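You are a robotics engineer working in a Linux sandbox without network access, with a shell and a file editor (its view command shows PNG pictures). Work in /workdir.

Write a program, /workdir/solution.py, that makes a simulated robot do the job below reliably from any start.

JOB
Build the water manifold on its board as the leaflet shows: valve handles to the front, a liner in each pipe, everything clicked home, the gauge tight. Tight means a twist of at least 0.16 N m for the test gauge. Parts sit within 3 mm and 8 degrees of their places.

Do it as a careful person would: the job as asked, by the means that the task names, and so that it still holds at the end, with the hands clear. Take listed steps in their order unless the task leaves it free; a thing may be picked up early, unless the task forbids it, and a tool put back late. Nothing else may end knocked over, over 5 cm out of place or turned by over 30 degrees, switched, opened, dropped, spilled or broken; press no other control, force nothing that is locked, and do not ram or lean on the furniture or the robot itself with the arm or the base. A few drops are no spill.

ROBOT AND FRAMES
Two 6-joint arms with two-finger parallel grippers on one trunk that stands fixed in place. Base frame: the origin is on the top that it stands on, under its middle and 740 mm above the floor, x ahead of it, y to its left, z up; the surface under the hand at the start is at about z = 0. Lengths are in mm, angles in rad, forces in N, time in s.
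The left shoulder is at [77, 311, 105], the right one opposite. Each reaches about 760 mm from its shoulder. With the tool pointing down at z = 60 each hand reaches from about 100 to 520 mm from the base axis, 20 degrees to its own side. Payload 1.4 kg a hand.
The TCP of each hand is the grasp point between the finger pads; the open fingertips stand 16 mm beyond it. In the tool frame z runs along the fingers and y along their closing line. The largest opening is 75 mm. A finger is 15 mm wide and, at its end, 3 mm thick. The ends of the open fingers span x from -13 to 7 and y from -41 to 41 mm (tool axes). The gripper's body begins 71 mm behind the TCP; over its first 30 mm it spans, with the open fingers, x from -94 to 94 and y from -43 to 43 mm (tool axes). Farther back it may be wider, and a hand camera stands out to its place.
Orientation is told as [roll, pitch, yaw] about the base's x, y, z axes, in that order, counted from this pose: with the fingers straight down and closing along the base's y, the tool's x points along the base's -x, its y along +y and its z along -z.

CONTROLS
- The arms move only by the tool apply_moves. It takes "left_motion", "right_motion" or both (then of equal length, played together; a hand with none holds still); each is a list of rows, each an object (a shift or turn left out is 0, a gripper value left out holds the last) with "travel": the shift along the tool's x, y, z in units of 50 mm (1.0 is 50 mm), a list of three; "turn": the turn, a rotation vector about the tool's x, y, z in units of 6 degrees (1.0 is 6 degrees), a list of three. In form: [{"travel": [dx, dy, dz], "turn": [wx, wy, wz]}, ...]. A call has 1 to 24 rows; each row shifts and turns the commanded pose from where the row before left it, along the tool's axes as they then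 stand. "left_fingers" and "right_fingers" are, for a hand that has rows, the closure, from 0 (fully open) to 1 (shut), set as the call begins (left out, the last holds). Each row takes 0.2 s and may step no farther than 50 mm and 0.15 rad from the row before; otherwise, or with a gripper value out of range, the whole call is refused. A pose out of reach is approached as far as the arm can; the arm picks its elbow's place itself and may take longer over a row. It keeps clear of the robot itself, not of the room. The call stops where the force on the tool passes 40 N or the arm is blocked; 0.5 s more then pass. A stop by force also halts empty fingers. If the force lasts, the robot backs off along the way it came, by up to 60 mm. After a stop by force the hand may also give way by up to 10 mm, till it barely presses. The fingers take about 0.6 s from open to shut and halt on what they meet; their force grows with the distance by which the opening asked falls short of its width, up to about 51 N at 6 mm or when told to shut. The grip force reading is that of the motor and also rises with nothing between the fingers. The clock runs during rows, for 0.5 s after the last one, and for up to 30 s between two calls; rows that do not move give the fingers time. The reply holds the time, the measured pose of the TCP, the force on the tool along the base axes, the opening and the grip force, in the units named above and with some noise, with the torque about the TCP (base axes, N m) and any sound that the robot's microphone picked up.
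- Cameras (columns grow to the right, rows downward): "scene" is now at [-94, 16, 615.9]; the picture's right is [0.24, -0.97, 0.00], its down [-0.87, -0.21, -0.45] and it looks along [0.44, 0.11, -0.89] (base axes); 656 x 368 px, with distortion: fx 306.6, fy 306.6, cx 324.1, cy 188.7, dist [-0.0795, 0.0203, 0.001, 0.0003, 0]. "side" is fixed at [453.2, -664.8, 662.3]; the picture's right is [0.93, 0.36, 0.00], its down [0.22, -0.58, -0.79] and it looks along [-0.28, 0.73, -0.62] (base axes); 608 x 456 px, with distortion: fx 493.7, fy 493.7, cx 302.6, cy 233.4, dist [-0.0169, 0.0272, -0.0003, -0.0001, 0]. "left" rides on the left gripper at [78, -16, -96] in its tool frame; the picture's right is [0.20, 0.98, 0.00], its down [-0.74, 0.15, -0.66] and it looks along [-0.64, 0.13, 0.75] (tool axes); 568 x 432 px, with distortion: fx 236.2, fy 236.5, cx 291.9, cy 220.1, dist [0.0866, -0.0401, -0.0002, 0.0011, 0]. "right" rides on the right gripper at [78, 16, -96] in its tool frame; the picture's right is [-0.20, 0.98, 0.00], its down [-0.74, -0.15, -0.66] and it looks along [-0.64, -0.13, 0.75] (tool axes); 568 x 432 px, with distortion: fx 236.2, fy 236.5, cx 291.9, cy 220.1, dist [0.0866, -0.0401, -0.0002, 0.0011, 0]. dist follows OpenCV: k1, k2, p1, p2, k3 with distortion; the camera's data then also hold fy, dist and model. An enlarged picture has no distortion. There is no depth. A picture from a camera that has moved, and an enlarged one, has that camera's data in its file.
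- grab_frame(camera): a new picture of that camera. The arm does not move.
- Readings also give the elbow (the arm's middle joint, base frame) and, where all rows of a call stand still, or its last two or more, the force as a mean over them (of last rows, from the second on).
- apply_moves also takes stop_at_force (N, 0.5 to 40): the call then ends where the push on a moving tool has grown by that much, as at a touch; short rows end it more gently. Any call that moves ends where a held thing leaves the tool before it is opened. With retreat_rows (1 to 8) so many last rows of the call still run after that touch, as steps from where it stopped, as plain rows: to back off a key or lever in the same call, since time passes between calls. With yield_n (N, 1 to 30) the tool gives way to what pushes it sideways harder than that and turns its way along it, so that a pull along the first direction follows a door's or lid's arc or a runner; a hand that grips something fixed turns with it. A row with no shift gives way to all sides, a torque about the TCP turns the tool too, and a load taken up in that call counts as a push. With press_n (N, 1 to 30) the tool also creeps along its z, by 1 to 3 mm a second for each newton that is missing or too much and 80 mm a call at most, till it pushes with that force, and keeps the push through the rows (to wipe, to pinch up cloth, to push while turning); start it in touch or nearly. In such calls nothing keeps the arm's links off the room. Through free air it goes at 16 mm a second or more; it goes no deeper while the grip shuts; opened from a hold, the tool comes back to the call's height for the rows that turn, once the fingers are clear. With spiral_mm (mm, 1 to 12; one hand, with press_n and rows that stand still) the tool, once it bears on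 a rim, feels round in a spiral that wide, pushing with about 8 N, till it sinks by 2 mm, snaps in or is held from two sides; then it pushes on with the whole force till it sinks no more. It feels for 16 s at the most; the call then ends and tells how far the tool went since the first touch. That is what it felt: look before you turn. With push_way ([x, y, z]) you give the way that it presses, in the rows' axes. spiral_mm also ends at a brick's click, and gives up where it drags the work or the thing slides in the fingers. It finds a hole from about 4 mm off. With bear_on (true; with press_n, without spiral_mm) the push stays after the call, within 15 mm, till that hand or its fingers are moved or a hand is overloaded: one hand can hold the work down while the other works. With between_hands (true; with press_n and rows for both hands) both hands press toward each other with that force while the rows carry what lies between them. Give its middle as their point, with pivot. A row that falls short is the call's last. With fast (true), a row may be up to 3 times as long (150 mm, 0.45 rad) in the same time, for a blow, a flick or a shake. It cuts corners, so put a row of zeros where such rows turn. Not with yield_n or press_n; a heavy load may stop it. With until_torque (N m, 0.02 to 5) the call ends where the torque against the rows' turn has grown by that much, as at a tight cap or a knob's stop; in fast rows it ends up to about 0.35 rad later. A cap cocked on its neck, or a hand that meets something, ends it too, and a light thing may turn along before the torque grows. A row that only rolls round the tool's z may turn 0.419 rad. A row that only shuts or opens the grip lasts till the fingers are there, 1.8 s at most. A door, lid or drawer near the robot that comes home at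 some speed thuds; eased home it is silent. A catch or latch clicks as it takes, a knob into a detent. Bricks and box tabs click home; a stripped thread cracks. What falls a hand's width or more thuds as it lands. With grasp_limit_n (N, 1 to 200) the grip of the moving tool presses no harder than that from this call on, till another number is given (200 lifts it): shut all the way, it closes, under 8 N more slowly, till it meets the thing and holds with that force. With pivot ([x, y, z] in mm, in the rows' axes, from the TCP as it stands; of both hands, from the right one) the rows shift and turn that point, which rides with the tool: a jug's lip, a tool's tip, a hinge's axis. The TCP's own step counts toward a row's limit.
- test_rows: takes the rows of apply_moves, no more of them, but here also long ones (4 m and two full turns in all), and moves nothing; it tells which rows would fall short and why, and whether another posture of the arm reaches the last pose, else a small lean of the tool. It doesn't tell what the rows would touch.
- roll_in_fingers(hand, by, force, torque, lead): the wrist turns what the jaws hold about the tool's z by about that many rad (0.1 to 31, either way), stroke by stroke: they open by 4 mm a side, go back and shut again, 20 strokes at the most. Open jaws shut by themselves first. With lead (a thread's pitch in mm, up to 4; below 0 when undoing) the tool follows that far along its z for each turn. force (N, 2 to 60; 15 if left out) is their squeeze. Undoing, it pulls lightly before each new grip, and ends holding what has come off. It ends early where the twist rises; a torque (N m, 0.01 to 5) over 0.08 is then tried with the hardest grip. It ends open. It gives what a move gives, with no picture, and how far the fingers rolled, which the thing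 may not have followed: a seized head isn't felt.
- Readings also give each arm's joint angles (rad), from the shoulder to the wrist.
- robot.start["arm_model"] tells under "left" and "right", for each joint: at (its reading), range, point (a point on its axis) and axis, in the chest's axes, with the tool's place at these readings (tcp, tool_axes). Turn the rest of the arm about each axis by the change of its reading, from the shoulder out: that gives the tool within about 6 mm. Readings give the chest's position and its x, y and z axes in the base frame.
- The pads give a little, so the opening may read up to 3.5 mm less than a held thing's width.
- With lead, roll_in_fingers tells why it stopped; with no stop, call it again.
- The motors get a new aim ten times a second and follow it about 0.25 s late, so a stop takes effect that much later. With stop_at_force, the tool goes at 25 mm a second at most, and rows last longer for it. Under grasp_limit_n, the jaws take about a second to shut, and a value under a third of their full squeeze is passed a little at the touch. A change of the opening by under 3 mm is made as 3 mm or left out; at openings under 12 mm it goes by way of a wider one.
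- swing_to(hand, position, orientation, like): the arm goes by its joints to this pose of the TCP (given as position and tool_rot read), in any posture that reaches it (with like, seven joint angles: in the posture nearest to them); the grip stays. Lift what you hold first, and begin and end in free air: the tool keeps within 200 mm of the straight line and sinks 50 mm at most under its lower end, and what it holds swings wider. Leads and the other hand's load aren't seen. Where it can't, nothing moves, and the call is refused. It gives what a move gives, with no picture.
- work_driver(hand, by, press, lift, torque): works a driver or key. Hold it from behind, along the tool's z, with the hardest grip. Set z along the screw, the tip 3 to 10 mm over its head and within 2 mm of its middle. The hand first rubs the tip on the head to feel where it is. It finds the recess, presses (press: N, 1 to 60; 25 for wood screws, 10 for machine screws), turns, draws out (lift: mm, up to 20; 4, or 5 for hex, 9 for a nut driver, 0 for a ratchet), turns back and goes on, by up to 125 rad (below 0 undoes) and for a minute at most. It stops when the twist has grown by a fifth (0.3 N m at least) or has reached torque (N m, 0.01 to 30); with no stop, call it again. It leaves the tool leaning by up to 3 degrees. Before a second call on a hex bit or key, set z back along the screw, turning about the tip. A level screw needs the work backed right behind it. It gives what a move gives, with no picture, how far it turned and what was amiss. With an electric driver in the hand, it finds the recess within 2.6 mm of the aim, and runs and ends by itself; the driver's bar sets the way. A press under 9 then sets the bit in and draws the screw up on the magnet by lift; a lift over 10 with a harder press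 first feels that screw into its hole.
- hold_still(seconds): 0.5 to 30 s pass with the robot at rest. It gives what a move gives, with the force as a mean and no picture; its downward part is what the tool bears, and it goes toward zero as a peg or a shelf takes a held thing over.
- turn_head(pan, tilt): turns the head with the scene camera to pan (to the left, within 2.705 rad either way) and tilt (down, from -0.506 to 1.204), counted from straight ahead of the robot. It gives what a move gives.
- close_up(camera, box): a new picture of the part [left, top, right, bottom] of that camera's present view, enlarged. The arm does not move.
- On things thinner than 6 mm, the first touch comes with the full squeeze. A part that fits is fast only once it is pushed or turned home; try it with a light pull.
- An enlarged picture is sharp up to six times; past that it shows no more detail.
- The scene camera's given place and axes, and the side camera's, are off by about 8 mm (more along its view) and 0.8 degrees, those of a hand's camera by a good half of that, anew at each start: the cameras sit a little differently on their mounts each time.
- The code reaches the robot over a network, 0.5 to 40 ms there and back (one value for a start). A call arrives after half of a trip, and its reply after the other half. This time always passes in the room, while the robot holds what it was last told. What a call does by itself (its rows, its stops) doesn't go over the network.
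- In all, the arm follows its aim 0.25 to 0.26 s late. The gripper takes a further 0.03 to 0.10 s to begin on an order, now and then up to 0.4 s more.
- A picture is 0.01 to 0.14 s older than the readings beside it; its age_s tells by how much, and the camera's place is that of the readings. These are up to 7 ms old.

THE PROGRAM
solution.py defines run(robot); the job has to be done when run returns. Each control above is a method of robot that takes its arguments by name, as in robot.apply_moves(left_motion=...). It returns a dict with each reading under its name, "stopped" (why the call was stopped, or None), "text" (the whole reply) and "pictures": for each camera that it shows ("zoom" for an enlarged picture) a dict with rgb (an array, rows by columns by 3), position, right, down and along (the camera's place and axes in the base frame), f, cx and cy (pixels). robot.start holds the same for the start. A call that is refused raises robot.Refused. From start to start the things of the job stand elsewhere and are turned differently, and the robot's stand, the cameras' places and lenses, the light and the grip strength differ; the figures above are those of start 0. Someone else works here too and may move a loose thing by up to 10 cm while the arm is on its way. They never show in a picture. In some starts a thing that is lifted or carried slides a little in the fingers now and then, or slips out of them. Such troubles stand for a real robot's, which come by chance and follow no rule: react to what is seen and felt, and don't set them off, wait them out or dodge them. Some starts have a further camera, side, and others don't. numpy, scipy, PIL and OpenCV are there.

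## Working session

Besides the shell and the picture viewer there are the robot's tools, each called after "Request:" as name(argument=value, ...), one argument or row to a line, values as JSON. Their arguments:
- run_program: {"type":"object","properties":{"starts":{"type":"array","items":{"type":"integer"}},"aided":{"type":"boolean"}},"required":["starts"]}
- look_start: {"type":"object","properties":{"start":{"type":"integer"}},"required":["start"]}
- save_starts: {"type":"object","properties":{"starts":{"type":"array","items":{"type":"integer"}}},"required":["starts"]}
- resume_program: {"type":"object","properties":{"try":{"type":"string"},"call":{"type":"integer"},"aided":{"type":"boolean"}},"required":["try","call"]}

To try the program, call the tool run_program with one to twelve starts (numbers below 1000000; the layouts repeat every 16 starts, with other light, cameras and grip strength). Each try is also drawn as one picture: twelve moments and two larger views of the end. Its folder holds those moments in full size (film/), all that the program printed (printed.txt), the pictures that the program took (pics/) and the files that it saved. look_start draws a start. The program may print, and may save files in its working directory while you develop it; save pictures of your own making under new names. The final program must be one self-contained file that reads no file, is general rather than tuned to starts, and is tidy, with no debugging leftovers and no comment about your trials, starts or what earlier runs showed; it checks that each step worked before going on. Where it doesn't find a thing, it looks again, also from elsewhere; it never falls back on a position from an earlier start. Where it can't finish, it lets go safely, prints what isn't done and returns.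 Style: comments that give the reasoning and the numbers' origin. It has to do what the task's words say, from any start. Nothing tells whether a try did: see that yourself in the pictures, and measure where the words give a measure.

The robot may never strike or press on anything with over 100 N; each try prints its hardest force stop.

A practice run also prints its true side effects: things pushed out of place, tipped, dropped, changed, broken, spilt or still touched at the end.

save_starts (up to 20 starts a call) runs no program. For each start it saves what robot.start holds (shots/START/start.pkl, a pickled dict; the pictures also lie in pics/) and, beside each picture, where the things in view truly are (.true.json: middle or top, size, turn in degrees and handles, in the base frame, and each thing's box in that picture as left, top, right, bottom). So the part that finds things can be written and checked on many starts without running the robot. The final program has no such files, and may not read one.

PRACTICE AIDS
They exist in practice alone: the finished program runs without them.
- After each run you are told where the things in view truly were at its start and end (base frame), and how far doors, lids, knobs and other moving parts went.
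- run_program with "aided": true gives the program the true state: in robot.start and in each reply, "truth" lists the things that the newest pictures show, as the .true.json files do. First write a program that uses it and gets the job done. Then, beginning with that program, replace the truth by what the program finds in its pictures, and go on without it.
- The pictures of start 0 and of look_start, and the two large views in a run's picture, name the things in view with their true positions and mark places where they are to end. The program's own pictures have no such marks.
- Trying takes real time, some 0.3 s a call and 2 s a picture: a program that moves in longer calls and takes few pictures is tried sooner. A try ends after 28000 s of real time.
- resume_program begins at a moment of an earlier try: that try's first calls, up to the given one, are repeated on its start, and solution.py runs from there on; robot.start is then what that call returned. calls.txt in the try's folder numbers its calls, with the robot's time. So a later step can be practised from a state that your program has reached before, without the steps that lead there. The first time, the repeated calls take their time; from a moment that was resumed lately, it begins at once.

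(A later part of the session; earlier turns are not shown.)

```bash
cd /workdir; ls; wc -l src/*.py dev/*.py
```

```text
__pycache__
dev
exp
kin.py
mk.sh
mont.py
out.txt
pics
runs
shots
solution.py
src
start0
tl.py
view
  244 src/a_geo.py
  204 src/b_models.py
   87 src/c_kin.py
  404 src/d_see.py
  109 src/e_room.py
   73 src/f_rig.py
  102 src/g_find.py
   80 dev/calib.py
    5 dev/calib_par.py
    6 dev/cd.py
   19 dev/harness.py
   35 dev/lib.py
    8 dev/snap.py
   22 dev/t1.py
   27 dev/t2.py
   36 dev/t3.py
   21 dev/t4.py
   20 dev/t5.py
   23 dev/x1.py
 1525 total
```

```bash
cd /workdir; cat src/a_geo.py src/b_models.py
```

```text
"""Builds the water manifold of the leaflet with two soft arms.

The arms' readings are off by more than the parts' fits allow, so every move that matters is
aimed by sight. One Kalman filter holds the poses of all things together with the errors of the
arms and of the camera mounts; each picture refines it by matching the edges of simple models.
Lengths are in mm, angles in rad, forces in N.
"""
import cv2
import numpy as np
from scipy.sparse.csgraph import dijkstra
from scipy.spatial import ConvexHull

UP = np.array([0.0, 0.0, 1.0])
DEG = np.pi / 180


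class Trouble(Exception):
    """A step that cannot be finished."""


# ---------------------------------------------------------------------------------------------
# Poses, as 4 x 4 matrices
# ---------------------------------------------------------------------------------------------

def spin(axis, angle):
    """Rotation about the x (0), y (1) or z (2) axis; an array of angles gives a stack."""
    angle = np.asarray(angle, float)
    i, j = (axis + 1) % 3, (axis + 2) % 3
    pose = np.zeros(angle.shape + (4, 4))
    pose[..., axis, axis] = pose[..., 3, 3] = 1
    pose[..., i, i] = pose[..., j, j] = np.cos(angle)
    pose[..., j, i] = np.sin(angle)
    pose[..., i, j] = -np.sin(angle)
    return pose


def shift(x=0.0, y=0.0, z=0.0):
    """Translation; arrays give a stack."""
    offset = np.stack(np.broadcast_arrays(x, y, z), -1)
    pose = np.zeros(offset.shape[:-1] + (4, 4)) + np.eye(4)
    pose[..., :3, 3] = offset
    return pose


def nudge(six):
    """The pose given by a shift and a rotation vector."""
    pose = shift(*six[:3])
    pose[:3, :3] = cv2.Rodrigues(np.array(six[3:], float))[0]
    return pose


def as_six(pose):
    """The inverse of nudge, exact also for the smallest turns."""
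    rot = pose[:3, :3]
    half = np.array([rot[2, 1] - rot[1, 2], rot[0, 2] - rot[2, 0], rot[1, 0] - rot[0, 1]]) / 2
    turn = half if np.trace(rot) > 2.9999 else cv2.Rodrigues(np.ascontiguousarray(rot))[0][:, 0]
    return np.r_[pose[:3, 3], turn]


def inverse(pose):
    back = np.zeros_like(pose)
    back[..., :3, :3] = np.swapaxes(pose[..., :3, :3], -1, -2)
    back[..., :3, 3:] = -back[..., :3, :3] @ pose[..., :3, 3:]
    back[..., 3, 3] = 1
    return back


def carry(pose, points):
    """Points (n, 3) taken along by a pose or by a stack of poses."""
    return points @ np.swapaxes(pose[..., :3, :3], -1, -2) + pose[..., None, :3, 3]


def twist_map(pose):
    """Turns a small move in the pose's own axes into the same move about the base's origin."""
    rot = pose[:3, :3]
    out = np.zeros((6, 6))
    out[:3, :3] = out[3:, 3:] = rot
    out[:3, 3:] = np.cross(pose[:3, 3], rot.T).T
    return out


def length(vectors):
    return np.linalg.norm(vectors, axis=-1)


def unit(vectors):
    return vectors / np.maximum(length(vectors), 1e-9)[..., None]


def wrap(angle):
    return (angle + np.pi) % (2 * np.pi) - np.pi


def heading(pose):
    return np.arctan2(pose[1, 0], pose[0, 0])


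def lean(pose):
    """Angle between a pose's z axis and the vertical."""
    return np.arccos(np.clip(pose[2, 2], -1, 1))


# ---------------------------------------------------------------------------------------------
# Shapes: convex solids that hide and obstruct, edges to match, and spots of known colour
# ---------------------------------------------------------------------------------------------

class Solid:
    def __init__(self, corners):
        hull = ConvexHull(corners)
        self.corners = hull.points[hull.vertices]
        self.faces = hull.points[hull.simplices]
        self.planes = np.unique(hull.equations.round(4), axis=0)
        self.centre = (self.corners.min(0) + self.corners.max(0)) / 2
        self.radius = length(self.corners - self.centre).max()

    def hides(self, eye, points, grow):
        """Which sight lines from the eye to the points pass through the solid, grown by so much."""
        rays = unit(points - eye)
        along = rays @ (self.centre - eye)
        aside = np.sum((self.centre - eye) ** 2) - along ** 2
        near = np.flatnonzero(aside < (self.radius + 2 * abs(grow)) ** 2)
        hidden = np.zeros(len(points), bool)
        if len(near):
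            first = self.planes[:, :3] @ eye + self.planes[:, 3] - grow
            last = points[near] @ self.planes[:, :3].T + self.planes[:, 3] - grow
            cut = first / (first - last + 1e-9)
            enter = np.where(first > 0, np.where(last > 0, 2, cut), 0).max(1)
            leave = np.where(last > 0, cut, 1).min(1, where=first <= 0, initial=1)
            hidden[near] = enter < leave
        return hidden

    def skin(self, spacing):
        """Points all over the surface, about so far apart."""
        points = [self.corners]
        for a, b, c in self.faces:
            n = int(length(np.array([b - a, c - a, c - b])).max() / spacing * 1.5) + 1
            i, j = np.array([(i, j) for i in range(n + 1) for j in range(n + 1 - i)]).T / n
            points.append(a + np.outer(i, b - a) + np.outer(j, c - a))
        points = np.vstack(points)
        return points[np.unique(np.floor(points / spacing), axis=0, return_index=True)[1]]


class Shape:
    """A thing's model in its own frame, with its edges sampled `step` apart."""

    def __init__(self, step):
        self.step = step
        self.solids = []
        self.edges = np.zeros((0, 7))   # point, direction, number of the edge
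        self.flanks = np.zeros((0, 6))  # point on a round solid's axis, radius, slope, number
        self.spots = np.zeros((0, 4))   # point, number of the colour
        self.count = 0
        self.skins = {}

    def solid(self, corners):
        self.solids.append(Solid(np.array(corners, float)))

    def box(self, xs, ys, zs):
        self.solid([(x, y, z) for x in xs for y in ys for z in zs])

    def edge(self, points, directions):
        rows = np.c_[points, directions, np.full(len(points), self.count)]
        self.edges = np.vstack([self.edges, rows])
        self.count += 1

    def lines(self, *corners):
        corners = np.array(corners, float)
        for a, b in zip(corners, corners[1:]):
            n = max(2, int(length(b - a) / self.step))
            self.edge(a + np.outer((np.arange(n) + 1) / (n + 1), b - a), [unit(b - a)] * n)

    def ring(self, radius, z, at=(0, 0)):
        round_ = circle(max(10, int(2 * np.pi * radius / self.step)))
        self.edge(radius * round_ + [*at, z], np.cross(UP, round_))

    def frame(self, xs, ys, z):
        self.lines(*[(xs[i], ys[j], z) for i, j in ((0, 0), (1, 0), (1, 1), (0, 1), (0, 0))])

    def paint(self, colour, points):
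        rows = np.c_[points, np.full(len(points), list(COLOURS).index(colour))]
        self.spots = np.vstack([self.spots, rows])

    def patch(self, colour, xs, ys, zs, counts):
        """Spots spread over a rectangle: so many along each axis."""
        axes = [lo + (hi - lo) * (np.arange(n) + 0.5) / n for (lo, hi), n in zip((xs, ys, zs), counts)]
        self.paint(colour, np.stack(np.meshgrid(*axes), -1).reshape(-1, 3))

    def block(self, xs, ys, zs, foot=True):
        """A box with its edges, those round its foot unless they are known not to show."""
        self.box(xs, ys, zs)
        for z in zs[0 if foot else 1:]:
            self.frame(xs, ys, z)
        for x in xs:
            for y in ys:
                self.lines((x, y, zs[0]), (x, y, zs[1]))

    def tube(self, radius, zs, colour=None, at=(0, 0), top_radius=None):
        """An upright cylinder or cone, whose outline depends on where it is seen from."""
        slope = ((top_radius or radius) - radius) / (zs[1] - zs[0])
        self.solid(np.vstack([(radius + slope * (z - zs[0])) * circle(12) + [*at, z] for z in zs]))
        n = max(2, int((zs[1] - zs[0]) / self.step))
        z = np.linspace(*zs, n + 2)[1:-1]
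        rows = [(*at, h, radius + slope * (h - zs[0]), slope, self.count) for h in z]
        self.flanks = np.vstack([self.flanks, rows])
        self.count += 2
        if colour:
            for h in np.linspace(*zs, int((zs[1] - zs[0]) / 12) + 3)[1:-1]:
                self.paint(colour, (radius + slope * (h - zs[0])) * circle(8) + [*at, h])

    def hides(self, eye, points, grow):
        hidden = np.zeros(len(points), bool)
        for solid in self.solids:
            hidden |= solid.hides(eye, points, grow)
        return hidden

    def seen_from(self, eye):
        """The edge samples and the spots that the shape itself does not hide from the eye."""
        axis, (radius, slope, number) = self.flanks[:, :3], self.flanks[:, 3:].T
        sight = eye - axis
        cosine = (radius + slope * sight[:, 2]) / np.maximum(length(sight[:, :2]), 1e-6)
        edges = [self.edges]
        for side in (0, 1):
            angle = np.arctan2(sight[:, 1], sight[:, 0]) + (2 * side - 1) * np.arccos(np.clip(cosine, -1, 1))
            out = np.c_[np.cos(angle), np.sin(angle), 0 * angle]
            rows = np.c_[axis + radius[:, None] * out, unit(slope[:, None] * out + UP), number + side]
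            edges.append(rows[abs(cosine) < 1])
        edges = np.vstack(edges)
        # The solids are shrunk a little, so that they do not hide what lies on their own faces.
        hidden = self.hides(eye, np.vstack([edges[:, :3], self.spots[:, :3]]), -0.15)
        return edges[~hidden[:len(edges)]], self.spots[~hidden[len(edges):]]

    def corners(self):
        return np.vstack([solid.corners for solid in self.solids])

    def skin(self, spacing):
        if spacing not in self.skins:
            self.skins[spacing] = np.vstack([solid.skin(spacing) for solid in self.solids])
        return self.skins[spacing]


def circle(n):
    angle = (np.arange(n) + 0.5) * 2 * np.pi / n
    return np.c_[np.cos(angle), np.sin(angle), np.zeros(n)]


# ---------------------------------------------------------------------------------------------
# The things of the job. Sizes were measured in enlarged pictures from several sides. A thing's
# origin lies under its middle, z up, as it stands on the table.
# ---------------------------------------------------------------------------------------------

# Ranges of hue (degrees), saturation and brightness (the table's being 1) after white balance.
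COLOURS = {
    'red': ((-14, 9), (0.55, 1.0), (0.5, 9)),
    'blue': ((200, 236), (0.42, 1.0), (0.4, 9)),
    'white': (None, (0.0, 0.2), (1.15, 9)),
    'orange': ((14, 30), (0.6, 1.0), (0.85, 9)),
    'brass': ((31, 52), (0.6, 1.0), (0.25, 2.2)),
    'wood': ((22, 44), (0.22, 0.55), (0.8, 9)),
    'brown': ((8, 28), (0.35, 0.7), (0.35, 1.5)),
    'cream': ((25, 65), (0.08, 0.35), (1.1, 9)),
    'black': (None, (0.0, 0.3), (0.0, 0.7)),
}
OUTLETS = ('red', 'blue', 'white', 'orange')    # from the gauge's end, as on the leaflet
STUB_Y = dict(zip(OUTLETS, (52.0, -4.0, -60.0, -116.0)))
PORT_Y, PORT_TOP, STUB_TOP = 112.0, 39.0, 51.0
PIN_X, PIN_Y, PIN_TOP, CRADLE_TOP, CRADLE_FLOOR = 22.0, 163.0, 62.0, 51.5, 26.0
RACK_HOLES = (63.0, 21.0, -21.0, -63.0)
GAUGE_REST, PIPE_REST, LINER_REST = 8.0, 6.0, 8.0     # heights of their feet in holder and racks


def board_shape():
    shape = Shape(4)
    shape.block((-55, 55), (-200, 200), (0, 14))
    shape.patch('wood', (-25, 55), (-145, 145), (14, 14), (3, 8, 1))
    for colour, y in STUB_Y.items():
        shape.frame((-47, -32), (y - 15, y + 15), 14)
        if colour != 'white':
            shape.patch(colour, (-46, -33), (y - 14, y + 14), (14, 14), (2, 3, 1))
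    shape.frame((-46, -31), (86, 138), 14)
    for end in (-1, 1):
        ys = sorted((150.5 * end, 181 * end))
        shape.box((-13.5, 13.5), ys, (14, CRADLE_FLOOR))
        shape.box((-13.5, 13.5), (176 * end, 181 * end), (14, 48))
        for side in (-1, 1):
            xs = sorted((13.5 * side, 31 * side))
            shape.block(xs, ys, (14, CRADLE_TOP))
            shape.patch('black', xs, ys, (CRADLE_TOP, CRADLE_TOP), (2, 2, 1))
            pin = (PIN_X * side, PIN_Y * end)
            shape.tube(3, (CRADLE_TOP, PIN_TOP), at=pin)
            shape.ring(3.7, 14, (42.5 * side, 186.2 * end))
    return shape


def bar_shape():
    shape = Shape(3)
    shape.block((-13, 13), (-175, 175), (0, 25))
    shape.patch('brass', (-13, 13), (-175, 175), (25, 25), (2, 14, 1))
    for y in STUB_Y.values():
        shape.tube(7.9, (30, STUB_TOP), at=(0, y))
        shape.ring(7.9, STUB_TOP, (0, y))
        shape.ring(6, STUB_TOP, (0, y))
        shape.paint('black', 2.5 * circle(3) + [0, y, STUB_TOP])
    shape.tube(11.5, (25, PORT_TOP), at=(0, PORT_Y))
    shape.ring(11.5, PORT_TOP, (0, PORT_Y))
    shape.ring(6.7, PORT_TOP, (0, PORT_Y))
    return shape


def clamp_shape():
    shape = Shape(2)
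    shape.block((-30, 30), (-12, 12), (0, 15))
    shape.box((-13, 13), (-7, 7), (15, 18))
    shape.patch('black', (-30, 30), (-12, 12), (15, 15), (8, 4, 1))
    for side in (-1, 1):
        shape.ring(3.5, 15, (PIN_X * side, 0))
    return shape


def gauge_shape():
    shape = Shape(2.5)
    shape.tube(6.5, (0, 23.5))
    shape.tube(25, (23.5, 44))
    shape.ring(25, 23.5)
    shape.ring(22.5, 45)
    shape.paint('white', np.vstack([radius * circle(10) + [0, 0, 45] for radius in (8, 15)]))
    return shape


def holder_shape():
    shape = Shape(3)
    shape.block((-25, 25), (-25, 25), (0, 22))
    return shape


def valve_shape(colour):
    """Its handle points along -x."""
    shape = Shape(1.8)
    shape.tube(12.7, (0, 17), 'brass')
    shape.tube(11.5, (17, 43))
    shape.tube(12.7, (43, 58), 'brass')
    shape.tube(13, (58, 66), colour)
    for radius, z in ((13, 58), (13, 66), (9.3, 66)):
        shape.ring(radius, z)
    shape.paint(colour, 11.2 * circle(10) + [0, 0, 66])
    shape.box((-25, -19), (-7, 7), (20, 60))
    for y in (-7, 7):
        shape.lines((-22, y, 23), (-22, y, 57))
    shape.patch(colour, (-25, -25), (-5, 5), (30, 58), (1, 2, 3))
    shape.patch(colour, (-24, -20), (-5, 5), (60, 60), (1, 3, 1))
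    return shape


def pipe_shape(colour):
    shape = Shape(1.8)
    shape.tube(7.9, (0, 84), colour)
    for radius, z in ((7.9, 0), (7.9, 84), (6, 84)):
        shape.ring(radius, z)
    return shape


def liner_shape():
    shape = Shape(1.2)
    shape.tube(5.87, (0, 18.5), 'cream')
    shape.tube(7.6, (18.5, 20))
    for radius, z in ((5.87, 0), (7.6, 20), (4.5, 20)):
        shape.ring(radius, z)
    shape.paint('cream', 6 * circle(8) + [0, 0, 20])
    return shape


def cap_shape(colour):
    shape = Shape(1.6)
    shape.tube(13, (0, 26.8), colour)
    shape.tube(13, (26.8, 31), top_radius=9.9)
    for radius, z in ((13, 5), (13, 26.8), (9.9, 31)):
        shape.ring(radius, z)
    shape.paint(colour, 6 * circle(8) + [0, 0, 31])
    return shape


def rack_shape(colour, half_width, top):
    shape = Shape(4)
    shape.block((-half_width, half_width), (-97, 97), (0, top))
    for x in (-1, 1):
        shape.patch(colour, (x * (half_width - 4),) * 2, (-97, 97), (top, top), (1, 9, 1))
    return shape


def leaflet_shape():
    """It leans back by 28 degrees from its lower edge; the slices keep its solids close to it."""
    shape = Shape(10)
    slope = spin(1, 28 * DEG)
    corners = carry(slope, np.array([(0, -200, 0), (0, 200, 0), (0, 200, 300), (0, -200, 300.0)]))
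    shape.lines(*corners, corners[0])
    shape.paint('white', carry(slope, np.array([(0, y, z) for y in (-196, 196) for z in range(5, 300, 29)], float)))
    shape.paint('white', carry(slope, np.array([(0, y, z) for z in (4, 296) for y in range(-180, 200, 40)], float)))
    for z in range(0, 300, 20):
        shape.solid(carry(slope, np.array([(x, y, z + h) for x in (0, 4) for y in (-200, 200) for h in (0, 20)], float)))
    return shape


# ---------------------------------------------------------------------------------------------
# The robot's own shape, from the data sheet's outlines and from pictures
# ---------------------------------------------------------------------------------------------

def finger_shape(side):
    """A finger in tool axes, with its pad in the plane y = 0."""
    shape = Shape(2.5)
    # Cross sections: z, x and y of the rear edge, and the thickness at the front edge (x = 6.5).
    sections = ((15, -4.4, 0, 2.6), (1, -17.1, 0, 5.2), (-13, -28, 0.9, 7.7), (-41, -55.3, 2.7, 19.5), (-71, -88, 5, 20))
    for pair in zip(sections, sections[1:]):
        shape.solid([(x, side * y, z) for z, rear, inner, thick in pair
                     for x, y in ((6.5, 0), (6.5, thick), (rear, inner), (rear, thick))])
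    shape.lines((6.5, 3.1 * side, 13), (6.5, 7.7 * side, -13), (6.5, 19.5 * side, -41))
    shape.lines((-6.2, 0, 13), (-17.1, 0, 1), (-55.3, 2.7 * side, -41))
    shape.lines((-3, 0, 15), (4.5, 0, 15), (4.5, 2.5 * side, 15))
    return shape


def palm_shape():
    """The fingers' rail, the motor behind it and the wrist's housing, in tool axes."""
    shape = Shape(5)
    shape.box((-94, 8), (-58, 58), (-96, -66))
    shape.tube(32, (-195, -96), at=(-44, 0))
    return shape


def camera_shape(side):
    """The hand camera on its stalk, with room for the play in its mount."""
    shape = Shape(5)
    centre = shift(84, 17 * side, -104) @ spin(2, 0.2 * side) @ spin(1, -0.71)
    shape.solid(carry(centre, np.array([(x, y, z) for x in (-17, 17) for y in (-17, 17) for z in (-17, 17)], float)))
    shape.solid([(x, y0 + y, z0 + z) for x, y0, z0 in ((-20, 0, -125), (80, 17 * side, -104))
                 for y in (-6, 6) for z in (-6, 6)])
    return shape


def link_shape(xs, half_width, zs):
    shape = Shape(5)
    shape.box(xs, (-half_width, half_width), zs)
    return shape


def post_shape(radius, top):
    shape = Shape(5)
    shape.tube(radius, (0, top))
    return shape
```

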